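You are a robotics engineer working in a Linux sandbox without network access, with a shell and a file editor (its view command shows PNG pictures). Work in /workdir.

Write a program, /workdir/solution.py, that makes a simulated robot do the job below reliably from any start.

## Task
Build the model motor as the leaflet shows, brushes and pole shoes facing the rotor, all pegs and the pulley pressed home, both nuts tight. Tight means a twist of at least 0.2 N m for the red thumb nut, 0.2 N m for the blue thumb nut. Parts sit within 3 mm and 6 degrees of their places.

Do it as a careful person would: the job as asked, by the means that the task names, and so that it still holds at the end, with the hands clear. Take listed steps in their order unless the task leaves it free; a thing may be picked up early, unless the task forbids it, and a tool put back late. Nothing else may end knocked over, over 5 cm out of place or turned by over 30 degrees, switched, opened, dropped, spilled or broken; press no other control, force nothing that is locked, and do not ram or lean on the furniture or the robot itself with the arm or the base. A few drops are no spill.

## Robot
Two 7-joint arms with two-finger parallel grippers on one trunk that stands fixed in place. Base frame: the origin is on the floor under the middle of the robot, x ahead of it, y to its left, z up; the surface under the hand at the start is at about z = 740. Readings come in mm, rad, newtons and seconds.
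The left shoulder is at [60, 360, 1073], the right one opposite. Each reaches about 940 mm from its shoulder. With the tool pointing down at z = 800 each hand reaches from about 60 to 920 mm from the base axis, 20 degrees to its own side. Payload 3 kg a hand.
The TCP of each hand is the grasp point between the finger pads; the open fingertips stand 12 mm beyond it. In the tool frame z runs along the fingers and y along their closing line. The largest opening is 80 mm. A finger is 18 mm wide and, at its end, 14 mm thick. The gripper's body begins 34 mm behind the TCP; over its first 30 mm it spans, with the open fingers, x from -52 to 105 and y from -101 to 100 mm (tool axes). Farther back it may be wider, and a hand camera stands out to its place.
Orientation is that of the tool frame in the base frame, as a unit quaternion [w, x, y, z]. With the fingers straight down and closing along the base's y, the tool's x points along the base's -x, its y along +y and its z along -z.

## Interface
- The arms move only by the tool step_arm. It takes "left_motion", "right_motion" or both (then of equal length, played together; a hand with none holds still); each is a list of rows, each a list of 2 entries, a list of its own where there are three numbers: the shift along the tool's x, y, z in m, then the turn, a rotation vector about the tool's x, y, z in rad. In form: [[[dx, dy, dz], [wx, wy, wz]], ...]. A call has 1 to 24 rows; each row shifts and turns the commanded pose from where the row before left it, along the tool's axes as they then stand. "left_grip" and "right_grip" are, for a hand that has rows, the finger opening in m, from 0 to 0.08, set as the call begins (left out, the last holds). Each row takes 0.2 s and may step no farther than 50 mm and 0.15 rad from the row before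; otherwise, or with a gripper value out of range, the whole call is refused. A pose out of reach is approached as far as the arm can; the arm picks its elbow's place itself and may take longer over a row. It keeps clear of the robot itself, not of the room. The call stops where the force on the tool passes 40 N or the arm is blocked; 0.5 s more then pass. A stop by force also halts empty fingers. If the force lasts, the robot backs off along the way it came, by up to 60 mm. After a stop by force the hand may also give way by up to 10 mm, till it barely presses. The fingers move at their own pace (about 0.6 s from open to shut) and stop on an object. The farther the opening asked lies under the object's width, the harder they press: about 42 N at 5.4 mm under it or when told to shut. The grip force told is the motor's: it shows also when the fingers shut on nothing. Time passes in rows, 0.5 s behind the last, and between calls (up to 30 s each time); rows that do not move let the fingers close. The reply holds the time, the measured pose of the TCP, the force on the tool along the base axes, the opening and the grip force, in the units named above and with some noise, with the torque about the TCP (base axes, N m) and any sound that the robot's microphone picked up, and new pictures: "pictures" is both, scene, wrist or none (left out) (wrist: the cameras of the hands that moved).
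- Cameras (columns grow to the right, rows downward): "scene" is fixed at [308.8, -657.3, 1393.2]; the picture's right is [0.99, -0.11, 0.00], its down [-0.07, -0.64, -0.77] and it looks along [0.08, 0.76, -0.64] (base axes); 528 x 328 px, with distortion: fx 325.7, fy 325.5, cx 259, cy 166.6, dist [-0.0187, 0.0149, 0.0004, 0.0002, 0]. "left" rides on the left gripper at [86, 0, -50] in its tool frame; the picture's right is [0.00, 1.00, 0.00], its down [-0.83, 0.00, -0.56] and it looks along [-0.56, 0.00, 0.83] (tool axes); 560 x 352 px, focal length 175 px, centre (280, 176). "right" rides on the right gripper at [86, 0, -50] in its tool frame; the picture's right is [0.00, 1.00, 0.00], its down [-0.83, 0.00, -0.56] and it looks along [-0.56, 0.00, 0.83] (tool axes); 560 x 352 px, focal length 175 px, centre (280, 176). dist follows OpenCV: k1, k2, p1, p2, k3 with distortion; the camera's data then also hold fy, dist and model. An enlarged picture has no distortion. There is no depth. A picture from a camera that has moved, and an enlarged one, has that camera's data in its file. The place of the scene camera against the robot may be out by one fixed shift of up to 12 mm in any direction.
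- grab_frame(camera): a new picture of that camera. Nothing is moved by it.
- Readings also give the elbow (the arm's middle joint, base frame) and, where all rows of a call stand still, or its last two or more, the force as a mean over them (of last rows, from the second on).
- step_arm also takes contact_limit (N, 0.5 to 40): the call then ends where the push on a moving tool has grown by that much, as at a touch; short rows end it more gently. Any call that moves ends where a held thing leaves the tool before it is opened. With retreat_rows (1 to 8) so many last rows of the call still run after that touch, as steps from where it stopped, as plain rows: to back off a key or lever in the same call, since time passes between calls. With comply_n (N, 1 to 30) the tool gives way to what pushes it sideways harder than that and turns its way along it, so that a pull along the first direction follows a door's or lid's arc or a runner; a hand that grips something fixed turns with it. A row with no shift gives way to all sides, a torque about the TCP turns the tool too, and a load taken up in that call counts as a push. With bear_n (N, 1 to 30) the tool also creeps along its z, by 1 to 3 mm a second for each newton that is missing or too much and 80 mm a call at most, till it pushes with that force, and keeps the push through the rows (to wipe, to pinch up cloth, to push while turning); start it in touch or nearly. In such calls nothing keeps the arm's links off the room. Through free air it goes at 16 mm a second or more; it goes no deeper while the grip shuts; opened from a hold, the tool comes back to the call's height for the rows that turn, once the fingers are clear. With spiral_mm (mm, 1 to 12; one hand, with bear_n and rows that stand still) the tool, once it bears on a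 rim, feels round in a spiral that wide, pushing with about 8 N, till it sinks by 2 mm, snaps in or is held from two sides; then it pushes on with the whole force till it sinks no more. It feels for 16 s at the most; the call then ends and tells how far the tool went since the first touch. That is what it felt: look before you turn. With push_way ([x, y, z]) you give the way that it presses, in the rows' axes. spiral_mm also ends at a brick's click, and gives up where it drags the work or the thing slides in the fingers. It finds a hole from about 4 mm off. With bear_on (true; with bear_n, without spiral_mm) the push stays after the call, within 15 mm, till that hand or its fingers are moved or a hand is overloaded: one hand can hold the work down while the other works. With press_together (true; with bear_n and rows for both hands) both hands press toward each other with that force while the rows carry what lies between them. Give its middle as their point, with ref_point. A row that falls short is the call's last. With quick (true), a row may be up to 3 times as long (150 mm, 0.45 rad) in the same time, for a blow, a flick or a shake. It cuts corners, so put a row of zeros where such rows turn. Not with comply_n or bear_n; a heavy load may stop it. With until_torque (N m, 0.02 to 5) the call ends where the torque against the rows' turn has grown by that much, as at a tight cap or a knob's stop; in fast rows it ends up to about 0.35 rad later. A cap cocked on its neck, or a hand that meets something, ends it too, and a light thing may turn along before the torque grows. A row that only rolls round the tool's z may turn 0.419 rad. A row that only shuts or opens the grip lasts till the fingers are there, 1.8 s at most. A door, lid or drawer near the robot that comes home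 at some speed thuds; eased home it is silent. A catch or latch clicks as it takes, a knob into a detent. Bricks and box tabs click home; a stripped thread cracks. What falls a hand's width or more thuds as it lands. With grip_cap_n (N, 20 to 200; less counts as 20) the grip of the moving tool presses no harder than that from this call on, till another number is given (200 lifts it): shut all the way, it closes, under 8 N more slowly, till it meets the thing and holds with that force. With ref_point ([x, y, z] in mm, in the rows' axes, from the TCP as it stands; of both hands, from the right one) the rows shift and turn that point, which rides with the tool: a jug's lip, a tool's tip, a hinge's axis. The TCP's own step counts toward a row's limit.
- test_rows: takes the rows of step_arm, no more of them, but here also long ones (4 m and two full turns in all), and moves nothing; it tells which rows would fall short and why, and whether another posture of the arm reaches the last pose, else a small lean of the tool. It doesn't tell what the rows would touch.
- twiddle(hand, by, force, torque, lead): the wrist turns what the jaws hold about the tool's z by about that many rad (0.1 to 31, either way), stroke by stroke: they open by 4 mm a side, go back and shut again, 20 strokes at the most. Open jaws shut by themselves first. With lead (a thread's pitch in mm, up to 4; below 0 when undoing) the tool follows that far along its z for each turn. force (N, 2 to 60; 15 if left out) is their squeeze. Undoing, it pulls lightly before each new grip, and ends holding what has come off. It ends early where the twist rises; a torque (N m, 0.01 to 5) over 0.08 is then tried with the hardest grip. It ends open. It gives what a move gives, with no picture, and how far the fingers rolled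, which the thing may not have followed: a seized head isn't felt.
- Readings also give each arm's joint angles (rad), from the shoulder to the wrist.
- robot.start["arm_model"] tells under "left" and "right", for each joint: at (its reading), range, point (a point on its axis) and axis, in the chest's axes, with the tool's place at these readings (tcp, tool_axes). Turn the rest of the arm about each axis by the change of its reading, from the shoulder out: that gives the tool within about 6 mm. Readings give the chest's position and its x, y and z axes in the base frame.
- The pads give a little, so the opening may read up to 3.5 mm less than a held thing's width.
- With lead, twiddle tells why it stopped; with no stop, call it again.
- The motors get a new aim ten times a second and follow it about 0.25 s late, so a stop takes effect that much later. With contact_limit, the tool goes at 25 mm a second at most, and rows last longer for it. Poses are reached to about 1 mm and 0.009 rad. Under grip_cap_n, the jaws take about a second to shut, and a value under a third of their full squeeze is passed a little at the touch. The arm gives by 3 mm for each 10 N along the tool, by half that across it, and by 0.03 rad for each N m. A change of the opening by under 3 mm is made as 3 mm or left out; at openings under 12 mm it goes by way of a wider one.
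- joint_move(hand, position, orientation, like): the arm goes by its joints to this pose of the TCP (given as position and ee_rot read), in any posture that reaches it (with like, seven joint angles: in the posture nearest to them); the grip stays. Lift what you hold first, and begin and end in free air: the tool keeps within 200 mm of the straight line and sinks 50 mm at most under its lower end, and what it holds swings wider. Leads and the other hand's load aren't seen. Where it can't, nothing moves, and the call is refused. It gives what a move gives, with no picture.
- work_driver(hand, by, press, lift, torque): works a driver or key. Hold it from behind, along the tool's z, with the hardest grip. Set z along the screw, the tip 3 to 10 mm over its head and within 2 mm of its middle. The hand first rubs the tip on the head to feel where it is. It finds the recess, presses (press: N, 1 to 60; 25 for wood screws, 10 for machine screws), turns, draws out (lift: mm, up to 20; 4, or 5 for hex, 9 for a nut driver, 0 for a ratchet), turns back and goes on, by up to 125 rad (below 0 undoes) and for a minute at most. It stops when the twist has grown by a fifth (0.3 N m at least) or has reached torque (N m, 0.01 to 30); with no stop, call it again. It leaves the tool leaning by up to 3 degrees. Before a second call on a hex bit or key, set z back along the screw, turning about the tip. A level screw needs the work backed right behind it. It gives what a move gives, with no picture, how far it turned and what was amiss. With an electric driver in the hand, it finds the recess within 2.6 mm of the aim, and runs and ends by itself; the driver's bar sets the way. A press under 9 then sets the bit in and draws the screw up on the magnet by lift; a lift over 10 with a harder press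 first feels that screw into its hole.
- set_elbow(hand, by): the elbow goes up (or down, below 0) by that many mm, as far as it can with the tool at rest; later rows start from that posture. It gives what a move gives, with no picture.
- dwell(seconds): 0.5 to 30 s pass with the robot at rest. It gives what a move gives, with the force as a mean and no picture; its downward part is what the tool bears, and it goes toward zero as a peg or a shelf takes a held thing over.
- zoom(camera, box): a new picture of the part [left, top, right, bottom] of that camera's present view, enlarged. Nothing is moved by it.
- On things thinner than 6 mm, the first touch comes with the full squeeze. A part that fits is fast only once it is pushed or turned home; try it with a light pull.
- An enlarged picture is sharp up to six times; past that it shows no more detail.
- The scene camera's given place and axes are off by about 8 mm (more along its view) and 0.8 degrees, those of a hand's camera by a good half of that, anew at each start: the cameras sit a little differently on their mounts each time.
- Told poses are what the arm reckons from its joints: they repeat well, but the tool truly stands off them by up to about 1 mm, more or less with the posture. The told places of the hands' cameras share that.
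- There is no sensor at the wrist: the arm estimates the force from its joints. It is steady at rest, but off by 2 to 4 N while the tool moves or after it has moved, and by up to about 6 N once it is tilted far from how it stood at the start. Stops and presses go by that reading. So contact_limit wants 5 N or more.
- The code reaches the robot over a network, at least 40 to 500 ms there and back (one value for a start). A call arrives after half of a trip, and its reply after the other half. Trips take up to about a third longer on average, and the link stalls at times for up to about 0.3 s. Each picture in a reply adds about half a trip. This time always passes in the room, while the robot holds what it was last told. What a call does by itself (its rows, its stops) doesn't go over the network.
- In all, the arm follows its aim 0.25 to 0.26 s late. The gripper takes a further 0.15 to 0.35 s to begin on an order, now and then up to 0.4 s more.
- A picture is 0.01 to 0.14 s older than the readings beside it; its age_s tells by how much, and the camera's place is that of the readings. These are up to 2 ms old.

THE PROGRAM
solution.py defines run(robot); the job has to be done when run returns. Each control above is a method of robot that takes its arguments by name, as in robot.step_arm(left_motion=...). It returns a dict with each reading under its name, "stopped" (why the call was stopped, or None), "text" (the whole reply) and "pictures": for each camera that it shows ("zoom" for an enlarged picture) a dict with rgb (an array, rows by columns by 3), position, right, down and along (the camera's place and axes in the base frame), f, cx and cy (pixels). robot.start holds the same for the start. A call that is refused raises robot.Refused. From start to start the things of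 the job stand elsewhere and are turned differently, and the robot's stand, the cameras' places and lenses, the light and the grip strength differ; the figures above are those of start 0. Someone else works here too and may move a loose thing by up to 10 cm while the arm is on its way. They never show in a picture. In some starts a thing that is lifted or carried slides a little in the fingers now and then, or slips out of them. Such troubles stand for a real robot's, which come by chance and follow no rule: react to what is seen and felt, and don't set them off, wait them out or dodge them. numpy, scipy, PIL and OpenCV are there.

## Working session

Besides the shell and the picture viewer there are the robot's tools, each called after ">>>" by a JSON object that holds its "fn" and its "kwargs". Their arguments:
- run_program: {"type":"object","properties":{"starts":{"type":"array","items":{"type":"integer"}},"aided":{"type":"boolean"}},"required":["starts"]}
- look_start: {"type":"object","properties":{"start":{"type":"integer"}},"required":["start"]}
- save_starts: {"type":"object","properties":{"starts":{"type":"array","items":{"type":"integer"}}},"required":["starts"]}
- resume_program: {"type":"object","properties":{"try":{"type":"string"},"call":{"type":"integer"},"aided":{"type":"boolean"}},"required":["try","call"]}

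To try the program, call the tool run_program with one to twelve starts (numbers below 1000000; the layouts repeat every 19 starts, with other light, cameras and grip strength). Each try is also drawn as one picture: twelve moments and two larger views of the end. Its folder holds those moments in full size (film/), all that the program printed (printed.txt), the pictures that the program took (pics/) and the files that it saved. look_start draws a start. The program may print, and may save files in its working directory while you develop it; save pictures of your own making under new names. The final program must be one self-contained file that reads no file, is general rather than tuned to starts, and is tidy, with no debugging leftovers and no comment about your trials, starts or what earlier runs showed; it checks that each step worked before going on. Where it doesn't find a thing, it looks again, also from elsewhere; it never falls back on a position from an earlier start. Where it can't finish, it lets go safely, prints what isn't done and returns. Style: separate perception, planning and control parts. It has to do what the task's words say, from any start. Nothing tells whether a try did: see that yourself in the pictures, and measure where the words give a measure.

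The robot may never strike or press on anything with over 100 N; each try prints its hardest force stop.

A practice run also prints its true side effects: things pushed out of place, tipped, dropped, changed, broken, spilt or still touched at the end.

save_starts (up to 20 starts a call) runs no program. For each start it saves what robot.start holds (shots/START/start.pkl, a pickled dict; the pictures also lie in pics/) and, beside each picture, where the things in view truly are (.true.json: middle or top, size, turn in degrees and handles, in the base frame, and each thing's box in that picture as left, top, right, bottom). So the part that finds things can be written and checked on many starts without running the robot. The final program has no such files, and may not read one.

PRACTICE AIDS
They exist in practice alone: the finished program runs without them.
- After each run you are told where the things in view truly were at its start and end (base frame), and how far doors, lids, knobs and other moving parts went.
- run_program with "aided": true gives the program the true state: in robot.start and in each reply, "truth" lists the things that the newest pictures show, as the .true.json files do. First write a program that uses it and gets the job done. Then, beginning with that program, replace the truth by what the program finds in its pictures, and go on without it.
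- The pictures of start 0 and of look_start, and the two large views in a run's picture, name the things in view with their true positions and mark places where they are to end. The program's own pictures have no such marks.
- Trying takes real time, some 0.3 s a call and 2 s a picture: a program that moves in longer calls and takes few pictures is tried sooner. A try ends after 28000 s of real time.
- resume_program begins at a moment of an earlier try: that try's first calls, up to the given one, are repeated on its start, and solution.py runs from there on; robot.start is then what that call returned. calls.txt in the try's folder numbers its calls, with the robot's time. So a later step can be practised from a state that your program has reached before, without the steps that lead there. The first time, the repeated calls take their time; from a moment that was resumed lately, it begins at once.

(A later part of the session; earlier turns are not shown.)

>>> {"fn": "run_program", "kwargs": {"starts": [42,43,44,45,46,47,48,49,50,53]}}

```text
start 42: the program ran to its end; ended at 2039 s after 1069 calls; force stops 0; side effects: none; picture: runs/034_start42/film.png
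truly, at the start (base frame, mm): motor rotor middle [340.0, -127.0, 770.0], turned -176.0 degrees; field coil middle [278.0, 4.0, 753.0], turned 162.0 degrees; field coil middle [355.0, -310.0, 753.0], turned 88.0 degrees; steel bridge middle [509.0, -25.0, 745.0], turned -87.0 degrees; black bearing post middle [310.0, 154.0, 747.0], turned -143.0 degrees; white bearing post middle [580.0, -534.0, 747.0], turned 131.0 degrees; black bearing cap middle [581.0, 122.0, 747.0], turned -177.0 degrees; white bearing cap middle [377.0, -546.0, 747.0], turned 84.0 degrees; orange pulley middle [395.0, -470.0, 762.0], turned -175.0 degrees; yellow brush holder middle [601.0, -26.0, 747.0], turned -143.0 degrees; green brush holder middle [292.0, -378.0, 747.0], turned -10.0 degrees; red pole shoe middle [503.0, 249.0, 755.0], turned 57.0 degrees; blue pole shoe middle [554.0, -82.0, 755.0], turned -16.0 degrees; red thumb nut middle [274.0, -90.0, 747.0], turned 2.0 degrees; blue thumb nut middle [619.0, -354.0, 747.0], turned 67.0 degrees; motor parts holder middle [475.0, 55.0, 750.0], turned -90.0 degrees
truly, at the end (base frame, mm): motor rotor middle [450.0, -146.0, 798.0], turned 0.0 degrees; field coil middle [417.0, -156.0, 832.0], turned -18.0 degrees; field coil middle [483.0, -157.0, 832.0], turned 37.0 degrees; steel bridge middle [451.0, -157.0, 851.0], turned 89.0 degrees; black bearing post middle [450.0, -73.0, 775.0], turned 90.0 degrees; white bearing post middle [450.0, -205.0, 775.0], turned -90.0 degrees; black bearing cap middle [450.0, -73.0, 806.0], turned -90.0 degrees; white bearing cap middle [450.0, -205.0, 808.0], turned 90.0 degrees; orange pulley middle [450.0, -228.0, 798.0], turned 0.0 degrees; yellow brush holder middle [422.0, -109.0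, 779.0], turned -90.0 degrees; green brush holder middle [478.0, -109.0, 779.0], turned -90.0 degrees; red pole shoe middle [421.0, -157.0, 806.0], turned -90.0 degrees; blue pole shoe middle [479.0, -157.0, 806.0], turned -90.0 degrees; red thumb nut middle [417.0, -157.0, 863.0], turned 3.0 degrees; blue thumb nut middle [483.0, -157.0, 863.0], turned 57.0 degrees; pocket meter middle [435.0, -690.0, 748.0], turned -85.0 degrees
206 the white post has moved
557 the pulley has to be taken afresh
592 the pulley does not go in
1069 the motor is built

start 43: the program ran to its end; ended at 1594 s after 814 calls; force stops 0; side effects: none; picture: runs/034_start43/film.png
truly, at the start (base frame, mm): motor rotor middle [409.0, 34.0, 770.0], turned -174.0 degrees; field coil middle [460.0, 227.0, 753.0], turned -59.0 degrees; field coil middle [394.0, -99.0, 753.0], turned -115.0 degrees; steel bridge middle [428.0, 364.0, 745.0], turned -118.0 degrees; black bearing post middle [378.0, 183.0, 747.0], turned 27.0 degrees; white bearing post middle [711.0, 15.0, 747.0], turned -170.0 degrees; black bearing cap middle [430.0, 329.0, 752.0], turned -118.0 degrees; white bearing cap middle [752.0, -227.0, 747.0], turned 106.0 degrees; orange pulley middle [454.0, -169.0, 762.0], turned 154.0 degrees; yellow brush holder middle [650.0, 356.0, 747.0], turned -100.0 degrees; green brush holder middle [695.0, -223.0, 747.0], turned -54.0 degrees; red pole shoe middle [690.0, 207.0, 755.0], turned 11.0 degrees; blue pole shoe middle [565.0, -341.0, 753.0], turned 1.0 degrees; red thumb nut middle [544.0, 378.0, 747.0], turned 12.0 degrees; blue thumb nut middle [373.0, -228.0, 747.0], turned 41.0 degrees; rotor rest middle [409.0, 31.0, 756.0], turned -84.0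 degrees
truly, at the end (base frame, mm): motor rotor middle [551.0, 53.0, 798.0], turned -180.0 degrees; field coil middle [583.0, 42.0, 832.0], turned 14.0 degrees; field coil middle [518.0, 41.0, 832.0], turned 22.0 degrees; steel bridge middle [551.0, 41.0, 851.0], turned -91.0 degrees; black bearing post middle [550.0, 126.0, 775.0], turned -90.0 degrees; white bearing post middle [551.0, -6.0, 775.0], turned 90.0 degrees; black bearing cap middle [550.0, 126.0, 806.0], turned -90.0 degrees; white bearing cap middle [551.0, -6.0, 805.0], turned 90.0 degrees; orange pulley middle [551.0, -30.0, 798.0], turned -180.0 degrees; yellow brush holder middle [523.0, 89.0, 779.0], turned -90.0 degrees; green brush holder middle [578.0, 90.0, 779.0], turned -90.0 degrees; red pole shoe middle [522.0, 42.0, 806.0], turned -90.0 degrees; blue pole shoe middle [580.0, 42.0, 807.0], turned -90.0 degrees; red thumb nut middle [518.0, 42.0, 863.0], turned -14.0 degrees; blue thumb nut middle [583.0, 42.0, 863.0], turned -158.0 degrees; teal kit box right front ear middle [439.0, -624.0, 741.0], turned to -0.0 degrees (shut 90.0, open 0.0)
truly, parts that move: teal kit box right front ear turns from 90 (shut) to 0 (open) degrees: -0 at the start, -0 to -0 on the way, -0 at the end
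814 the motor is built

start 44: the program ran to its end; ended at 1617 s after 873 calls; force stops 0; side effects: none; picture: runs/034_start44/film.png
truly, at the start (base frame, mm): motor rotor middle [389.0, -92.0, 770.0], turned -174.0 degrees; field coil middle [635.0, 238.0, 753.0], turned -167.0 degrees; field coil middle [407.0, -254.0, 753.0], turned 176.0 degrees; steel bridge middle [427.0, 200.0, 745.0], turned 74.0 degrees; black bearing post middle [698.0, 80.0, 747.0], turned -133.0 degrees; white bearing post middle [418.0, -337.0, 747.0], turned -129.0 degrees; black bearing cap middle [555.0, 288.0, 747.0], turned -154.0 degrees; white bearing cap middle [396.0, -425.0, 747.0], turned -68.0 degrees; orange pulley middle [526.0, -422.0, 762.0], turned 162.0 degrees; yellow brush holder middle [376.0, 126.0, 747.0], turned 48.0 degrees; green brush holder middle [565.0, -510.0, 747.0], turned -40.0 degrees; red pole shoe middle [447.0, 294.0, 755.0], turned -101.0 degrees; blue pole shoe middle [678.0, -159.0, 753.0], turned 38.0 degrees; red thumb nut middle [443.0, 43.0, 747.0], turned 28.0 degrees; blue thumb nut middle [443.0, -519.0, 747.0], turned -12.0 degrees; yellow plug middle [597.0, 472.0, 746.0], turned -90.0 degrees
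truly, at the end (base frame, mm): motor rotor middle [549.0, -99.0, 798.0], turned 180.0 degrees; field coil middle [582.0, -110.0, 832.0], turned -21.0 degrees; field coil middle [517.0, -109.0, 832.0], turned -66.0 degrees; steel bridge middle [550.0, -109.0, 851.0], turned 89.0 degrees; black bearing post middle [550.0, -26.0, 775.0], turned 90.0 degrees; white bearing post middle [550.0, -158.0, 775.0], turned 90.0 degrees; black bearing cap middle [550.0, -26.0, 806.0], turned -90.0 degrees; white bearing cap middle [550.0, -158.0, 806.0], turned 90.0 degrees; orange pulley middle [549.0, -181.0, 798.0], turned 180.0 degrees; yellow brush holder middle [522.0, -62.0, 779.0], turned -90.0 degrees; green brush holder middle [578.0, -62.0, 779.0], turned -90.0 degrees; red pole shoe middle [521.0, -109.0, 807.0], turned -90.0 degrees; blue pole shoe middle [579.0, -110.0, 807.0], turned -90.0 degrees; red thumb nut middle [517.0, -109.0, 863.0], turned 179.0 degrees; blue thumb nut middle [582.0, -110.0, 863.0], turned -39.0 degrees; pocket meter middle [535.0, -640.0, 748.0], turned -85.0 degrees
392 the pulley has to be taken afresh
873 the motor is built

start 45: the program ran to its end; ended at 1754 s after 861 calls; force stops 0; side effects: none; picture: runs/034_start45/film.png
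truly, at the start (base frame, mm): motor rotor middle [326.0, -43.0, 770.0], turned -167.0 degrees; field coil middle [597.0, 309.0, 753.0], turned -132.0 degrees; field coil middle [313.0, -351.0, 753.0], turned 123.0 degrees; steel bridge middle [303.0, 119.0, 745.0], turned 154.0 degrees; black bearing post middle [450.0, 272.0, 747.0], turned 114.0 degrees; white bearing post middle [472.0, -382.0, 747.0], turned -8.0 degrees; black bearing cap middle [585.0, -6.0, 747.0], turned 176.0 degrees; white bearing cap middle [437.0, -460.0, 747.0], turned -127.0 degrees; orange pulley middle [308.0, -261.0, 762.0], turned -159.0 degrees; yellow brush holder middle [453.0, 76.0, 747.0], turned -111.0 degrees; green brush holder middle [512.0, -370.0, 747.0], turned 151.0 degrees; red pole shoe middle [570.0, 90.0, 755.0], turned -82.0 degrees; blue pole shoe middle [596.0, -320.0, 753.0], turned 22.0 degrees; red thumb nut middle [296.0, 298.0, 747.0], turned 164.0 degrees; blue thumb nut middle [603.0, -74.0, 747.0], turned -136.0 degrees; motor parts holder middle [475.0, 155.0, 750.0], turned -90.0 degrees
truly, at the end (base frame, mm): motor rotor middle [450.0, -47.0, 798.0], turned 180.0 degrees; field coil middle [416.0, -58.0, 832.0], turned 165.0 degrees; field coil middle [483.0, -59.0, 832.0], turned -75.0 degrees; steel bridge middle [450.0, -58.0, 851.0], turned -90.0 degrees; black bearing post middle [450.0, 26.0, 775.0], turned 90.0 degrees; white bearing post middle [450.0, -106.0, 775.0], turned -90.0 degrees; black bearing cap middle [450.0, 26.0, 806.0], turned -90.0 degrees; white bearing cap middle [450.0, -106.0, 806.0], turned 90.0 degrees; orange pulley middle [450.0, -130.0, 798.0], turned 0.0 degrees; yellow brush holder middle [422.0, -10.0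, 779.0], turned -90.0 degrees; green brush holder middle [478.0, -10.0, 779.0], turned -90.0 degrees; red pole shoe middle [421.0, -58.0, 807.0], turned -90.0 degrees; blue pole shoe middle [479.0, -58.0, 807.0], turned -90.0 degrees; red thumb nut middle [417.0, -58.0, 863.0], turned 72.0 degrees; blue thumb nut middle [483.0, -58.0, 863.0], turned 4.0 degrees; pocket meter middle [435.0, -590.0, 748.0], turned -85.0 degrees
360 the white cap does not go in
861 the motor is built

start 46: the program ran to its end; ended at 1447 s after 886 calls; force stops 1, the hardest at 40 N; side effects: none; picture: runs/034_start46/film.png
truly, at the start (base frame, mm): motor rotor middle [278.0, -150.0, 770.0], turned -179.0 degrees; field coil middle [579.0, -34.0, 753.0], turned -16.0 degrees; field coil middle [598.0, -168.0, 753.0], turned -98.0 degrees; steel bridge middle [522.0, 310.0, 745.0], turned -117.0 degrees; black bearing post middle [585.0, 111.0, 747.0], turned 91.0 degrees; white bearing post middle [596.0, -310.0, 747.0], turned 47.0 degrees; black bearing cap middle [305.0, 204.0, 747.0], turned 164.0 degrees; white bearing cap middle [345.0, -216.0, 747.0], turned -79.0 degrees; orange pulley middle [301.0, -439.0, 762.0], turned -154.0 degrees; yellow brush holder middle [459.0, 220.0, 747.0], turned -2.0 degrees; green brush holder middle [349.0, -354.0, 747.0], turned 43.0 degrees; red pole shoe middle [314.0, 48.0, 755.0], turned -33.0 degrees; blue pole shoe middle [401.0, -522.0, 753.0], turned 64.0 degrees; red thumb nut middle [274.0, 155.0, 747.0], turned 3.0 degrees; blue thumb nut middle [412.0, -437.0, 747.0], turned 176.0 degrees; motor parts holder middle [494.0, -309.0, 750.0], turned -75.0 degrees
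truly, at the end (base frame, mm): motor rotor middle [450.0, -98.0, 798.0], turned 0.0 degrees; field coil middle [483.0, -110.0, 832.0], turned -42.0 degrees; field coil middle [417.0, -109.0, 832.0], turned -117.0 degrees; steel bridge middle [450.0, -108.0, 851.0], turned -90.0 degrees; black bearing post middle [450.0, -25.0, 775.0], turned 90.0 degrees; white bearing post middle [450.0, -157.0, 775.0], turned -90.0 degrees; black bearing cap middle [450.0, -25.0, 806.0], turned -90.0 degrees; white bearing cap middle [450.0, -157.0, 806.0], turned 90.0 degrees; orange pulley middle [450.0, -181.0, 798.0], turned 180.0 degrees; yellow brush holder middle [422.0, -61.0, 779.0], turned -90.0 degrees; green brush holder middle [478.0, -61.0, 779.0], turned -90.0 degrees; red pole shoe middle [421.0, -109.0, 806.0], turned -90.0 degrees; blue pole shoe middle [479.0, -109.0, 807.0], turned -90.0 degrees; red thumb nut middle [417.0, -109.0, 863.0], turned 161.0 degrees; blue thumb nut middle [483.0, -109.0, 863.0], turned 3.0 degrees; pocket meter middle [435.0, -640.0, 748.0], turned -85.0 degrees
105 the black post has slipped out of the left hand
886 the motor is built

start 47: the program ran to its end; ended at 1677 s after 925 calls; force stops 0; side effects: none; picture: runs/034_start47/film.png
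truly, at the start (base frame, mm): motor rotor middle [300.0, -124.0, 770.0], turned 170.0 degrees; field coil middle [583.0, -223.0, 753.0], turned -54.0 degrees; field coil middle [279.0, -319.0, 753.0], turned 73.0 degrees; steel bridge middle [648.0, 146.0, 745.0], turned -18.0 degrees; black bearing post middle [441.0, -28.0, 747.0], turned 0.0 degrees; white bearing post middle [266.0, -420.0, 747.0], turned 113.0 degrees; black bearing cap middle [628.0, 131.0, 757.0], turned 162.0 degrees; white bearing cap middle [376.0, -563.0, 747.0], turned 47.0 degrees; orange pulley middle [536.0, -480.0, 762.0], turned 169.0 degrees; yellow brush holder middle [342.0, 87.0, 747.0], turned -44.0 degrees; green brush holder middle [316.0, -480.0, 747.0], turned -166.0 degrees; red pole shoe middle [341.0, -317.0, 755.0], turned 3.0 degrees; blue pole shoe middle [569.0, -47.0, 753.0], turned -170.0 degrees; red thumb nut middle [276.0, 24.0, 747.0], turned 65.0 degrees; blue thumb nut middle [465.0, -537.0, 747.0], turned 154.0 degrees; motor leaflet middle [748.0, -174.0, 873.0], turned -95.0 degrees
truly, at the end (base frame, mm): motor rotor middle [450.0, -148.0, 798.0], turned 0.0 degrees; field coil middle [418.0, -159.0, 832.0], turned 139.0 degrees; field coil middle [483.0, -160.0, 832.0], turned -103.0 degrees; steel bridge middle [451.0, -160.0, 851.0], turned -91.0 degrees; black bearing post middle [450.0, -76.0, 775.0], turned 90.0 degrees; white bearing post middle [450.0, -208.0, 775.0], turned -90.0 degrees; black bearing cap middle [450.0, -76.0, 806.0], turned -90.0 degrees; white bearing cap middle [450.0, -208.0, 806.0], turned 90.0 degrees; orange pulley middle [450.0, -231.0, 798.0], turned 179.0 degrees; yellow brush holder middle [423.0, -112.0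, 779.0], turned -90.0 degrees; green brush holder middle [478.0, -112.0, 779.0], turned -90.0 degrees; red pole shoe middle [421.0, -159.0, 807.0], turned -90.0 degrees; blue pole shoe middle [479.0, -160.0, 806.0], turned -90.0 degrees; red thumb nut middle [417.0, -159.0, 863.0], turned 46.0 degrees; blue thumb nut middle [483.0, -160.0, 863.0], turned 124.0 degrees; pocket meter middle [435.0, -690.0, 748.0], turned -85.0 degrees
411 the pulley has to be taken afresh
755 the bridge has moved
925 the motor is built

start 48: the program ran to its end; ended at 869 s after 412 calls; force stops 0; side effects: none; picture: runs/034_start48/film.png
truly, at the start (base frame, mm): motor rotor middle [317.0, -111.0, 770.0], turned 176.0 degrees; field coil middle [357.0, 149.0, 753.0], turned 3.0 degrees; field coil middle [361.0, -297.0, 753.0], turned 22.0 degrees; steel bridge middle [292.0, 121.0, 745.0], turned 1.0 degrees; black bearing post middle [433.0, 251.0, 747.0], turned -91.0 degrees; white bearing post middle [573.0, -232.0, 747.0], turned -120.0 degrees; black bearing cap middle [572.0, -38.0, 747.0], turned -80.0 degrees; white bearing cap middle [517.0, -415.0, 747.0], turned 7.0 degrees; orange pulley middle [454.0, -446.0, 762.0], turned -172.0 degrees; yellow brush holder middle [280.0, 25.0, 747.0], turned 169.0 degrees; green brush holder middle [347.0, -527.0, 747.0], turned 51.0 degrees; red pole shoe middle [576.0, 48.0, 755.0], turned 162.0 degrees; blue pole shoe middle [597.0, -123.0, 753.0], turned -63.0 degrees; red thumb nut middle [533.0, 233.0, 747.0], turned 82.0 degrees; blue thumb nut middle [577.0, -432.0, 747.0], turned -150.0 degrees; motor leaflet middle [755.0, -207.0, 873.0], turned -96.0 degrees
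truly, at the end (base frame, mm): motor rotor middle [317.0, -111.0, 770.0], turned 176.0 degrees; field coil middle [357.0, 149.0, 753.0], turned 3.0 degrees; field coil middle [361.0, -297.0, 753.0], turned 22.0 degrees; steel bridge middle [292.0, 121.0, 745.0], turned 1.0 degrees; black bearing post middle [433.0, 251.0, 747.0], turned -91.0 degrees; white bearing post middle [573.0, -232.0, 747.0], turned -120.0 degrees; black bearing cap middle [572.0, -38.0, 747.0], turned -80.0 degrees; white bearing cap middle [517.0, -415.0, 747.0], turned 7.0 degrees; orange pulley middle [454.0, -446.0, 762.0], turned -172.0 degrees; yellow brush holder middle [280.0, 25.0, 747.0], turned 169.0 degrees; green brush holder middle [347.0, -527.0, 747.0], turned 51.0 degrees; red pole shoe middle [576.0, 48.0, 755.0], turned 162.0 degrees; blue pole shoe middle [597.0, -123.0, 753.0], turned -63.0 degrees; red thumb nut middle [533.0, 233.0, 747.0], turned 82.0 degrees; blue thumb nut middle [577.0, -432.0, 747.0], turned -150.0 degrees; pocket meter middle [435.0, -640.0, 748.0], turned -85.0 degrees
159 the black post is not where it was seen
212 the black post was not found
267 the black post was not found
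412 not done: black post, white post, rotor, black cap, white ca

start 49: the program ran to its end; ended at 1950 s after 1045 calls; force stops 0; side effects: none; picture: runs/034_start49/film.png
truly, at the start (base frame, mm): motor rotor middle [385.0, 40.0, 770.0], turned -177.0 degrees; field coil middle [387.0, 286.0, 753.0], turned 64.0 degrees; field coil middle [462.0, -95.0, 753.0], turned -165.0 degrees; steel bridge middle [470.0, 381.0, 745.0], turned 91.0 degrees; black bearing post middle [652.0, 387.0, 747.0], turned 105.0 degrees; white bearing post middle [405.0, -206.0, 747.0], turned -9.0 degrees; black bearing cap middle [695.0, 181.0, 747.0], turned -11.0 degrees; white bearing cap middle [439.0, -349.0, 747.0], turned -106.0 degrees; orange pulley middle [427.0, -280.0, 762.0], turned -144.0 degrees; yellow brush holder middle [680.0, 271.0, 747.0], turned -104.0 degrees; green brush holder middle [548.0, -257.0, 747.0], turned -83.0 degrees; red pole shoe middle [452.0, 256.0, 755.0], turned -2.0 degrees; blue pole shoe middle [629.0, -372.0, 753.0], turned -36.0 degrees; red thumb nut middle [657.0, 17.0, 747.0], turned 3.0 degrees; blue thumb nut middle [530.0, -315.0, 747.0], turned 74.0 degrees; motor parts holder middle [575.0, -155.0, 750.0], turned -90.0 degrees
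truly, at the end (base frame, mm): motor rotor middle [551.0, 53.0, 798.0], turned -180.0 degrees; field coil middle [583.0, 41.0, 832.0], turned -172.0 degrees; field coil middle [518.0, 41.0, 832.0], turned 90.0 degrees; steel bridge middle [551.0, 41.0, 851.0], turned 90.0 degrees; black bearing post middle [550.0, 125.0, 775.0], turned 90.0 degrees; white bearing post middle [551.0, -7.0, 775.0], turned 90.0 degrees; black bearing cap middle [550.0, 125.0, 806.0], turned -90.0 degrees; white bearing cap middle [551.0, -7.0, 806.0], turned 90.0 degrees; orange pulley middle [551.0, -30.0, 798.0], turned -180.0 degrees; yellow brush holder middle [523.0, 89.0, 779.0], turned -90.0 degrees; green brush holder middle [579.0, 90.0, 779.0], turned -90.0 degrees; red pole shoe middle [522.0, 42.0, 807.0], turned -90.0 degrees; blue pole shoe middle [579.0, 41.0, 806.0], turned -90.0 degrees; red thumb nut middle [518.0, 42.0, 863.0], turned 179.0 degrees; blue thumb nut middle [583.0, 41.0, 863.0], turned 56.0 degrees; teal kit box right front ear middle [439.0, -624.0, 741.0], turned to -0.0 degrees (shut 90.0, open 0.0)
truly, parts that move: teal kit box front wall turns from 90 (shut) to 0 (open) degrees: -0 at the start, -0 to -0 on the way, -0 at the end; teal kit box right front ear turns from 90 (shut) to 0 (open) degrees: -0 at the start, -0 to -0 on the way, -0 at the end
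601 the first coil has slipped out of the left hand
663 the second coil has slipped out of the right hand
795 the way for the second coil is not clear
1045 the motor is built

start 50: the program ran to its end; ended at 2452 s after 1092 calls; force stops 2, the hardest at 40 N; side effects: none; picture: runs/034_start50/film.png
truly, at the start (base frame, mm): motor rotor middle [309.0, -22.0, 770.0], turned -168.0 degrees; field coil middle [544.0, 279.0, 753.0], turned -125.0 degrees; field coil middle [462.0, -376.0, 753.0], turned 110.0 degrees; steel bridge middle [562.0, -17.0, 745.0], turned -162.0 degrees; white bearing post middle [651.0, -344.0, 747.0], turned 145.0 degrees; black bearing cap middle [368.0, 167.0, 747.0], turned -18.0 degrees; white bearing cap middle [576.0, -118.0, 747.0], turned -130.0 degrees; orange pulley middle [358.0, -409.0, 762.0], turned -174.0 degrees; yellow brush holder middle [432.0, 276.0, 747.0], turned 5.0 degrees; green brush holder middle [306.0, -280.0, 747.0], turned 8.0 degrees; red pole shoe middle [297.0, 188.0, 755.0], turned 72.0 degrees; blue pole shoe middle [555.0, -467.0, 753.0], turned -114.0 degrees; red thumb nut middle [595.0, 153.0, 747.0], turned 136.0 degrees; blue thumb nut middle [601.0, -251.0, 747.0], turned 133.0 degrees; motor parts holder middle [475.0, 155.0, 750.0], turned -90.0 degrees; motor parts holder middle [475.0, -255.0, 750.0], turned -90.0 degrees
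truly, at the end (base frame, mm): motor rotor middle [449.0, -46.0, 798.0], turned 179.0 degrees; field coil middle [416.0, -57.0, 832.0], turned 116.0 degrees; field coil middle [482.0, -58.0, 832.0], turned -12.0 degrees; steel bridge middle [449.0, -57.0, 851.0], turned -93.0 degrees; black bearing post middle [450.0, 27.0, 775.0], turned 89.0 degrees; white bearing post middle [448.0, -105.0, 775.0], turned -91.0 degrees; black bearing cap middle [450.0, 27.0, 806.0], turned -91.0 degrees; white bearing cap middle [448.0, -105.0, 805.0], turned 89.0 degrees; orange pulley middle [447.0, -129.0, 798.0], turned 179.0 degrees; yellow brush holder middle [422.0, -9.0, 779.0], turned -91.0 degrees; green brush holder middle [477.0, -10.0, 779.0], turned -91.0 degrees; red pole shoe middle [420.0, -57.0, 807.0], turned -91.0 degrees; blue pole shoe middle [477.0, -58.0, 807.0], turned -91.0 degrees; red thumb nut middle [416.0, -57.0, 863.0], turned 110.0 degrees; blue thumb nut middle [481.0, -58.0, 863.0], turned 108.0 degrees; pocket meter middle [435.0, -590.0, 748.0], turned -85.0 degrees
truly, parts that move: teal kit box inner wall turns from 90 (shut) to 0 (open) degrees: 0 at the start, 0 to 0 on the way, 0 at the end
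406 the pulley does not go in
478 the yellow brush holder has to be taken afresh
726 the first coil has slipped out of the right hand
1092 the motor is built

start 53: the program ran to its end; ended at 1627 s after 909 calls; force stops 2, the hardest at 40 N; side effects: none; picture: runs/034_start53/film.png
truly, at the start (base frame, mm): motor rotor middle [291.0, -112.0, 770.0], turned 174.0 degrees; field coil middle [357.0, 58.0, 753.0], turned -15.0 degrees; field coil middle [276.0, -253.0, 753.0], turned -101.0 degrees; steel bridge middle [323.0, 176.0, 745.0], turned -106.0 degrees; black bearing post middle [575.0, 15.0, 747.0], turned 179.0 degrees; white bearing post middle [563.0, -453.0, 747.0], turned 85.0 degrees; black bearing cap middle [344.0, 132.0, 747.0], turned 35.0 degrees; white bearing cap middle [479.0, -520.0, 747.0], turned -24.0 degrees; orange pulley middle [324.0, -484.0, 762.0], turned 162.0 degrees; yellow brush holder middle [270.0, 93.0, 747.0], turned 14.0 degrees; green brush holder middle [564.0, -101.0, 747.0], turned 1.0 degrees; red pole shoe middle [497.0, 148.0, 755.0], turned -105.0 degrees; blue pole shoe middle [590.0, -283.0, 753.0], turned -143.0 degrees; red thumb nut middle [439.0, 208.0, 747.0], turned 156.0 degrees; blue thumb nut middle [362.0, -366.0, 747.0], turned 157.0 degrees; motor parts holder middle [475.0, -355.0, 750.0], turned -90.0 degrees
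truly, at the end (base frame, mm): motor rotor middle [450.0, -145.0, 798.0], turned 0.0 degrees; field coil middle [483.0, -156.0, 832.0], turned 23.0 degrees; field coil middle [417.0, -156.0, 832.0], turned -120.0 degrees; steel bridge middle [451.0, -157.0, 851.0], turned -91.0 degrees; black bearing post middle [450.0, -72.0, 775.0], turned 90.0 degrees; white bearing post middle [450.0, -204.0, 775.0], turned -90.0 degrees; black bearing cap middle [450.0, -72.0, 806.0], turned -90.0 degrees; white bearing cap middle [450.0, -204.0, 806.0], turned 90.0 degrees; orange pulley middle [450.0, -228.0, 798.0], turned 179.0 degrees; yellow brush holder middle [422.0, -108.0, 780.0], turned -90.0 degrees; green brush holder middle [478.0, -108.0, 779.0], turned -90.0 degrees; red pole shoe middle [421.0, -156.0, 807.0], turned -90.0 degrees; blue pole shoe middle [479.0, -157.0, 806.0], turned -90.0 degrees; red thumb nut middle [417.0, -156.0, 863.0], turned 145.0 degrees; blue thumb nut middle [483.0, -157.0, 863.0], turned 130.0 degrees; pocket meter middle [435.0, -690.0, 748.0], turned -85.0 degrees
393 the pulley has to be taken afresh
909 the motor is built
```

```bash
cd /workdir; W=250 dev/lg 034_start42 "== 4" "== 5" | grep -v "join" | tail -52
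```

```text
 467 747.8 step r right_grip=0.022 [ 478.1 -346.2  862.5] F [1.1 0.7 0.1] w 22.3 
  look 469 True sup 0.75/111 [ 0.6 -0.2 -0. ][ 0.1  0.  -0.2]
 470 750.9 step r  [ 477.8 -346.9  817. ] F [0.  0.  1.5] w 22.3 
  look 472 True sup 0.74/105 [-0.3 -0.1  0.1][ 0.2 -0.2 -0. ]
 473 755.3 step r contact_limi=7.0 [ 479.5 -347.2  777.5] F [0.7 0.3 0.5] w 22.3 
 474 756.6 step r right_grip=0.0 [ 479.4 -347.2  777.1] F [0.7 0.3 1.3] w 14.0 
 475 758.2 step r contact_limi=16 [ 478.7 -347.   788.9] F [ 0.2 -0.9  0. ] w 14.0 
 476 759.8 step r  [ 478.7 -346.5  821.6] F [-0.3  1.5 -0.4] w 14.0 
  load 478 slid=False sup 0.68/68 [-0.1 -0.1 -0.3][-0.  -0.4 -0. ]
  laying white cap 0s r w14.5 tcp[10. -0.  7.] tilt0 str0.0 at[ 472. -347.  777.]
 480 767.9 step r contact_limi=7.0 [ 471.2 -346.5  791.8] F [-0.9  0.4  0.7] w 14.0 
 481 770.7 step r contact_limi=7.0 [ 471.9 -346.   776.5] F [1.  1.1 0.1] w 14.0 row 8: TOUCH
 482 772.0 step r right_grip=0.022 [ 472.1 -346.1  776.5] F [0.1 1.3 0.7] w 22.0 
 483 773.8 step r  [ 471.5 -346.1  821.3] F [ 0.   2.  -0.2] w 22.0 
  look 485 True sup 0.80/106 [ 0.4 -0.5  0.1][-0.  -0.1 -0.6]
  picking white cap 1s l w14.5 tcp[10.  3.  8.] tilt15 str0.0 at[ 470. -344.  777.]
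 489 787.3 step l left_grip=0.022 [ 454.4 -328.3  858.5] F [ 0.4 -1.8  0.4] w 22.0 
  look 491 True sup 0.83/102 [-0.4  0.8  0. ][ 0.1 -0.   0.1]
 492 790.5 step l  [ 462.1 -336.3  815.4] F [-1.4  0.3 -0.5] w 22.0 
  look 494 True sup 0.82/105 [-0.3  0.2  0.3][ 0.2 -0.   0.1]
 495 794.9 step l contact_limi=7.0 [ 469.  -343.2  776.2] F [ 0.6 -0.5  1.3] w 22.0 
 496 796.3 step l left_grip=0.0 [ 469.4 -343.5  776.8] F [ 0.6 -0.5  0.3] w 14.0 
 497 797.9 step l contact_limi=16 [ 469.2 -343.4  789.1] F [-0.1 -0.4 -0.1] w 14.0 
 498 799.5 step l  [ 469.1 -343.5  822.3] F [-1.4  0.  -1.1] w 14.0 
  load 500 slid=False sup 0.82/66 [-0.1 -0.2 -0.1][-0.   0.2 -0.1]
  placing white cap 0s None
  handover white cap 1s ['l w14.5 tcp[10.  3.  7.] tilt63 str0.0 at[452.  28. 909.]', 'r w47.5 tcp[-2.  0. 11.] tilt62 str0.0 at[451.  16. 906.]']
 501 803.1 step l  [ 469.1 -343.6  851.7] F [-1.2 -0.3 -1.7] w 14.0 
 503 807.4 step l  [452.2  27.9 909.2] F [-0.5 -1.2  0.3] w 14.0 
  load 505 slid=False sup 0.85/66 [-0.1 -0.  -0.1][ 0.   0.4 -0. ]
 507 813.4 step r right_grip=0.056 [465.9 -44.3 938.6] F [-2.1 -0.4  0.5] w 56.2 
  look 509 True sup 0.76/125 [ 0.4 -0.4 -0.4][ 0.1 -0.1 -0. ]
 510 817.3 step r contact_limi=7.0 [458.7 -14.3 921.7] F [-2.5 -2.2  2.4] w 56.2 
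  look 512 True sup 0.83/125 [-0.1 -0.4  0.2][ 0.2 -0.   0.1]
 513 821.2 step r contact_limi=7.0 [451.2  15.2 906.5] F [-3.1  0.6  2.1] w 56.2 
 514 823.1 step r right_grip=0.0 [451.3  15.  906.5] F [-2.8  0.7  1.9] w 47.9 
 515 824.8 step l left_grip=0.022 [452.2  27.9 909.2] F [ 0.1 -0.1 -0.2] w 22.0 
 516 826.8 step l  [464.6  79.1 937.2] F [ 0.4 -1.3 -1.5] w 22.0 
  load 518 slid=False sup 0.78/123 [ 0.  -0.1 -0.3][-0.  -0.3  0. ]
  placing white cap 0s r w47.5 tcp[-2.  0. 11.] tilt30 str0.0 at[ 450. -210.  814.]
 521 835.1 step r  [ 449.8 -209.7  869.6] F [-1.7  0.8  0.3] w 47.9 
  load 523 slid=False sup 0.85/120 [ 0.2 -0.  -0.1][-0.1 -0.5  0. ]
  motor 524 True sup 0.79/732 [0.2 0.4 0.1][-0.  -0.1 -0. ] [ 450.48 -149.76  761.78]
 525 840.1 step r contact_limi=7.0 [ 451.  -209.4  831.3] F [-0.1  0.   1.6] w 47.9 
  load 527 slid=False sup 0.84/120 [ 0.1 -0.  -0.1][-0.  -0.1  0. ]
  motor 528 True sup 0.79/452 [-0.  -0.   0.1][-0. -0.  0.] [ 450.43 -149.75  761.87]
 529 844.9 step r contact_limi=14 [ 450.5 -209.4  820.5] F [-3.6  1.4  8.8] w 47.9 
 530 847.1 step r  [ 450.2 -209.4  815.7] F [-6.2  1.6 23.8] w 47.9  heard: snap
 531 849.2 step r  [ 450.4 -209.3  815.3] F [-0.3  1.6 -4.7] w 47.9 
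 532 852.1 step r right_grip=0.056 [ 450.2 -209.6  813.2] F [-1.1  0.3  1.1] w 56.2 
 533 853.9 step r  [ 450.8 -229.6  850.7] F [-3.1  0.5  0.1] w 56.2 
  seat 536 proud=-0.24 sup 0.80 0.78 base [0.2 0.  0.2][ 0. -0.  0.] felt [-0.3 -0.   1.1]
```

```bash
cd /workdir; grep -v '^ [0-9]' runs/034_start48/log.txt | cut -c1-170 | head -70
```

```text
  find leaflet 0.26 (array([653., 301., 788.]), array([0., 0., 1.]))
  find leaflet 0.62 (array([ 677., -197.,  788.]), array([0., 0., 1.]))
  find leaflet 0.69 (array([ 690., -204.,  788.]), array([ 0., -0.,  1.]))
  find leaflet 0.85 (array([ 690., -206.,  788.]), array([-0., -0.,  1.]))
  find base 0.13 (array([613., 386., 751.]), array([0., 0., 1.]))
  find base 0.15 (array([339., 284., 751.]), array([-0.,  0.,  1.]))
  find base 0.63 (array([ 445., -100.,  751.]), array([-0.,  0.,  1.]))
  find base 0.73 (array([ 447., -100.,  751.]), array([-0.,  0.,  1.]))
  find base 0.21 (array([ 432., -156.,  751.]), array([0., 0., 1.]))
  find base 0.76 (array([ 456., -108.,  751.]), array([ 0., -0.,  1.]))
  find base 0.85 (array([ 456., -105.,  751.]), array([ 0., -0.,  1.]))
  find base 0.86 (array([ 457., -105.,  751.]), array([0., 0., 1.]))
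  mount 0.38 [-6.8  3.8 -8.6][-0.1  0.1 -0.1] [ 454.48 -110.15  765.01] -90.1
  mount 0.21 [-10.   -0.5  -7.7][-0.7  0.1 -0.1] [ 455.56 -112.66  763.25] 89.8
  mount 0.21 [-6.1  1.7 -9.5][-0.1  0.1 -0.2] [452.29 -93.74 764.36] 90.1
  mount 0.13 [ 4.9  4.4 -1.4][-0.1 -0.4 -0.3] [ 457.9  -120.32  762.2 ] 90.0
  mount 0.11 [2.7 1.6 1.5][-0.5 -0.5 -0.6] [ 460.74 -120.12  760.57] -89.9
  mount 0.12 [-5.7 -5.7  1.7][-1.4  0.6  0.9] [457.41 -92.82 759.79] -91.0
  mount 0.89 [ 2.4 -7.1 -3.7][-0.2  0.3  0.1] [ 449.68 -100.05  761.76] -90.0
  mount 0.46 [ 2.1 -7.2 -3.6][-0.2  0.4  0.2] [449.69 -99.44 761.74] 90.0
  mount 0.30 [-4.7  1.3 -3.7][0.  0.2 0.1] [456.6  -91.93 764.56] 89.9
  mount 0.38 [ 2.5 -7.2 -3.7][-0.2  0.3  0.1] [ 449.62 -120.08  761.77] 90.0
  mount 0.27 [ 2.5 -7.1 -3.7][-0.2  0.3  0.2] [ 449.71 -116.94  761.74] -90.1
  mount 0.89 [ 2.4 -7.1 -3.7][-0.2  0.3  0.1] [ 449.68 -100.04  761.76] -90.0
  find leaflet 0.26 (array([656., 295., 788.]), array([0., 0., 1.]))
  find leaflet 0.67 (array([ 683., -211.,  788.]), array([0., 0., 1.]))
  find leaflet 0.88 (array([ 683., -200.,  788.]), array([-0., -0.,  1.]))
  find leaflet 0.80 (array([ 683., -201.,  788.]), array([-0.,  0.,  1.]))
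  find parts holder 0.97 (array([ 475., -305.,  750.]), array([0., 0., 1.]))
  find parts holder 0.53 (array([474.,  95., 750.]), array([0., 0., 1.]))
  find rotor 0.43 (array([ 317., -111.,  770.]), array([-0., -0.,  1.]))
  find red pole shoe 0.46 (array([573.,  38., 759.]), array([0., 1., 0.]))
  find blue pole shoe 0.49 (array([ 596., -123.,  753.]), array([ 0.  , -0.99,  0.14]))
  find bridge 0.57 (array([289., 111., 745.]), array([ 0., -0.,  1.]))
  find black post 0.62 (array([431., 241., 750.]), array([ 1.  , -0.01,  0.02]))
  find white post 0.56 (array([ 573., -232.,  747.]), array([1., 0., 0.]))
  find yellow brush holder 0.49 (array([276.,  14., 747.]), array([ 1., -0.,  0.]))
  find green brush holder 0.71 (array([ 347., -527.,  747.]), array([-1.,  0.,  0.]))
  find black cap 0.49 (array([571., -39., 749.]), array([ 1.  , -0.04,  0.05]))
  find white cap 0.85 (array([ 516., -415.,  747.]), array([1., 0., 0.]))
  find first coil 0.84 (array([ 361., -297.,  753.]), array([-0., -0.,  1.]))
  find second coil 0.51 (array([355., 139., 758.]), array([-0.01,  0.02,  1.  ]))
  find pulley 0.72 (array([ 454., -445.,  762.]), array([-0.,  0.,  1.]))
  find red nut 0.73 (array([531., 223., 750.]), array([0.03, 0.04, 1.  ]))
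  find blue nut 0.84 (array([ 577., -432.,  747.]), array([0., 0., 1.]))
  find parts holder 0.53 (array([474.,  95., 750.]), array([0., 0., 1.]))
  find parts holder 0.10 (array([ 326., -131.,  750.]), array([ 0., -0.,  1.]))
  find rotor 0.43 (array([ 317., -111.,  770.]), array([-0., -0.,  1.]))
  find red pole shoe 0.46 (array([573.,  38., 759.]), array([0., 1., 0.]))
  find red pole shoe 0.21 (array([563.,   6., 754.]), array([ 0.  , -0.99,  0.14]))
  find blue pole shoe 0.49 (array([ 596., -123.,  753.]), array([ 0.  , -0.99,  0.14]))
  find yellow brush holder 0.49 (array([276.,  14., 747.]), array([ 1., -0.,  0.]))
  find yellow brush holder 0.48 (array([276.,  14., 747.]), array([ 1., -0.,  0.]))
  find black cap 0.49 (array([571., -39., 749.]), array([ 1.  , -0.04,  0.05]))
  find second coil 0.51 (array([355., 139., 758.]), array([-0.01,  0.02,  1.  ]))
  find second coil 0.54 (array([355., 139., 758.]), array([-0.01,  0.02,  1.  ]))
== surveyed call 155
== 0 black post call 155
  picking black post 3s l w48 tcp[4. 0. 8.] tilt1 str1.1 at[431. 236. 754.]
  look 159 False sup 0.07/322 [0. 0. 0.][0. 0. 0.]
!! the black post is not where it was seen
  find motor 0.15 (array([624., 437., 751.]), array([0., 0., 1.]))
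  find parts holder 0.62 (array([473.,  93., 750.]), array([-0., -0.,  1.]))
  find rotor 0.13 (array([291.,  72., 770.]), array([-0., -0.,  1.]))
  find red pole shoe 0.66 (array([573.,  37., 758.]), array([-0.01,  1.  ,  0.01]))
  find blue pole shoe 0.11 (array([397., 263., 755.]), array([-0.,  1., -0.]))
  find black post 0.57 (array([431., 241., 751.]), array([ 1.  , -0.  , -0.03]))
  find yellow brush holder 0.16 (array([285.,  37., 768.]), array([ 0.96,  0.03, -0.27]))
  find black cap 0.41 (array([232., 250., 758.]), array([ 0.45, -0.24,  0.86]))
  find second coil 0.77 (array([354., 139., 757.]), array([ 0., -0.,  1.]))
```

```bash
cd /workdir; W=290 dev/lg 034_start42 "== 5" "== 6" | grep -v "join\|  look" | tail -58; ls runs/034_start42/*seat.jpg | tr '\n' ' ' | sed 's/runs.034_start42.//g'
```

```text
  load 549 slid=True sup 0.89/139 [ 0.1 -0.2  0.1][  -0.6   -0.6 -180. ]
  placing pulley 0s None
  handover pulley 2s None
  laying pulley 0s r w34 tcp[0. 0. 4.] tilt0 str0.0 at[ 476. -355.  781.]
 551 884.7 step r  [ 475.9 -354.6  851. ] F [-0.6 -0.5  0. ] w 33.1 
 552 887.9 step r contact_limi=7.0 [ 476.  -355.1  795.8] F [-0.3 -0.8  0.7] w 33.1 
 553 890.5 step r contact_limi=7.0 [ 475.8 -355.6  780.8] F [-0.6  1.4  2.3] w 33.1 row 8: TOUCH
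 554 891.7 step r right_grip=0.042 [ 475.8 -355.6  780.8] F [-0.7  1.3  2.4] w 42.1 
 555 893.5 step r  [ 475.5 -355.   825.9] F [-1.   0.9 -0.4] w 42.1 
!! the pulley has to be taken afresh
  picking pulley 3s r w34 tcp[0. 0. 0.] tilt0 str0.0 at[ 471. -356.  777.]
 559 904.3 step r right_grip=0.042 [ 470.5 -356.3  862.7] F [-0.6 -0.1  1.4] w 42.1 
 562 907.4 step r  [ 471.8 -355.1  817.4] F [-2.2  0.6  1. ] w 42.1 
 565 911.7 step r contact_limi=7.0 [ 470.9 -355.7  776.9] F [ 0.7 -0.1  1.3] w 42.1 
 566 913.6 step r right_grip=0.0 [ 470.8 -355.7  776.6] F [ 0.7 -0.2  1.2] w 32.8 
 567 915.2 step r contact_limi=16 [ 470.8 -355.8  788.7] F [-0.3 -0.1 -0.8] w 32.8 
 568 916.7 step r  [ 471.1 -355.9  821. ] F [-0.3  0.7  0.4] w 32.8 
  load 570 slid=False sup 0.95/121 [-0.1 -0.2  0. ][-0.   0.2 -0. ]
  placing pulley 0s r w34 tcp[-0. -0. -1.] tilt0 str0.0 at[ 450. -232.  797.]
 572 921.3 step r  [ 450.5 -249.9  837.2] F [-0.3  0.1  1.8] w 32.8 
  load 574 slid=False sup 0.93/121 [-0. -0.  0.][-0.  0. -0.]
  motor 575 True sup 0.55/335 [ 0.2 -0.1 -0.5][-0.   0.1 -0. ] [ 450.39 -150.06  761.7 ]
 578 930.9 step l left_grip=0.056 [450.3 -76.4 852.3] F [1.3 0.  0.4] w 56.2 
  motor 580 True sup 0.79/504 [-0.4 -0.5  0.2][ 0.1  0.1 -0. ] [ 449.82 -149.7   761.81]
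 581 935.8 step l contact_limi=7.0 [449.5 -75.4 802.8] F [ 0.6 -0.8  0.3] w 56.2 
 582 937.6 step l left_grip=0.0 [449.7 -75.4 803.1] F [ 0.5 -0.8 -0.2] w 47.9 
 583 940.2 step r contact_limi=7.0 [ 449.9 -249.8  797.4] F [-0.2  0.1  0.6] w 32.8 
  load 585 slid=False sup 0.90/121 [ 0. -0.  0.][-0.  0. -0.]
  motor 586 True sup 0.59/288 [0.4 0.6 0.1][-0.  -0.1  0. ] [ 450.38 -150.16  761.81]
 587 945.2 step r contact_limi=14 [ 450.1 -242.1  796.3] F [-0.9  0.3  0.6] w 32.8 row 8: TOUCH
 588 962.6 step r bear_n=15 push_way=[-1.0, -0.002, 0.013] spiral_mm=4 [ 449.8 -240.2  799.9] F [-3.5 -9.1 -0.3] w 32.8  the right tool went since the first touch: [0.2, 0.9, 3.4]
 589 964.4 step r contact_limi=9.0 [ 451.  -244.9  798.1] F [-0.3  0.1 -0.1] w 32.8 
 590 966.4 step r  [ 451.  -245.7  827.6] F [-0.5  1.6 -0.6] w 32.8 
 591 967.6 step l left_grip=0.062 [449.8 -74.6 803.3] F [ 0.3 -1.   0. ] w 61.9 
 592 969.4 step l  [449.9 -74.5 863.3] F [ 0.9 -1.4 -0.4] w 61.9 
!! the pulley does not go in
  placing pulley 0s r w34 tcp[-0. -0. -1.] tilt1 str0.0 at[ 450. -232.  797.]
 595 975.7 step r  [ 450.1 -245.8  857.6] F [ 0.1  0.8 -0.6] w 32.8 
 597 978.0 step r  [ 450.3 -250.1  836.9] F [-0.6  0.1  2.1] w 32.8 
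  load 599 slid=False sup 0.94/121 [-0.  0.  0.][-0.   0.1 -0. ]
  motor 600 True sup 0.58/329 [-0.6 -0.1 -0.1][-0.   0.   0.1] [ 450.23 -149.55  761.73]
 603 986.7 step l left_grip=0.056 [449.9 -75.9 852.6] F [ 1.8 -2.6  1.3] w 56.2 
  motor 605 True sup 0.82/501 [-0.6 -0.2  0.3][-0.   0.1 -0. ] [ 449.98 -148.98  761.89]
 606 991.5 step l contact_limi=7.0 [450.  -74.9 802.8] F [ 0.7 -1.1  0. ] w 56.2 
 607 993.4 step l left_grip=0.0 [449.9 -74.8 802.8] F [ 0.5 -1.3  0.1] w 47.9 
 608 996.0 step r contact_limi=7.0 [ 450.3 -248.8  797.1] F [-1.8  1.9  1.4] w 32.8 
  load 610 slid=False sup 0.88/119 [ 0. -0. -0.][-0.  0. -0.]
  motor 611 True sup 0.51/289 [0.4 0.3 0.1][-0.  -0.1  0. ] [ 450.21 -149.51  761.76]
 612 1000.9 step r contact_limi=14 [ 449.6 -240.8  796.9] F [ 0.1 -0.9  0.8] w 32.8 row 7: TOUCH
 613 1008.1 step r bear_n=15 push_way=[-1.0, 0.005, 0.017] spiral_mm=4 [ 449.5 -230.   797.6] F [-1.2 -3.4  1.1] w 32.8 row 3: it sank and bears again, or is held from two sides; the commanded pose is now the measured one the right tool went since the first touch: [-0.4, 10.4, 0.6]
 614 1009.7 step r  [ 449.1 -229.2  797.5] F [ -1.3 -16.6   2.5] w 32.8 
 615 1011.1 step r  [ 449.1 -226.8  797.4] F [ -2.2 -21.9   1.5] w 32.8  heard: snap
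 616 1012.5 step r  [ 449.3 -227.2  797.4] F [-2.1 -4.9 -0.5] w 32.8 
 617 1014.2 step r right_grip=0.042 [ 449.9 -226.2  797.5] F [-1.2  0.8 -1.2] w 41.8 
 618 1016.0 step r  [ 449.3 -227.1  837.4] F [-1.1  0.1  0.1] w 41.8 
 619 1017.2 step l left_grip=0.062 [449.6 -73.1 803.3] F [ 0.  -0.6  1.1] w 61.9 
 620 1019.0 step l  [449.7 -72.5 863.1] F [ 0.9 -1.3 -0.2] w 61.9 
  seat 623 proud=-0.65 sup 0.74 0.62 base [-2.6 -0.1  0.3][ 0.1  0.  -0.1] felt [-4.  -0.9  0.5]
v0199_seat.jpg v0337_seat.jpg v0368_seat.jpg v0442_seat.jpg v0536_seat.jpg v0623_seat.jpg v0676_seat.jpg v0733_seat.jpg v0781_seat.jpg v0830_seat.jpg v0868_seat.jpg v0901_seat.jpg v0933_seat.jpg v1006_seat.jpg v1068_seat.jpg 
```

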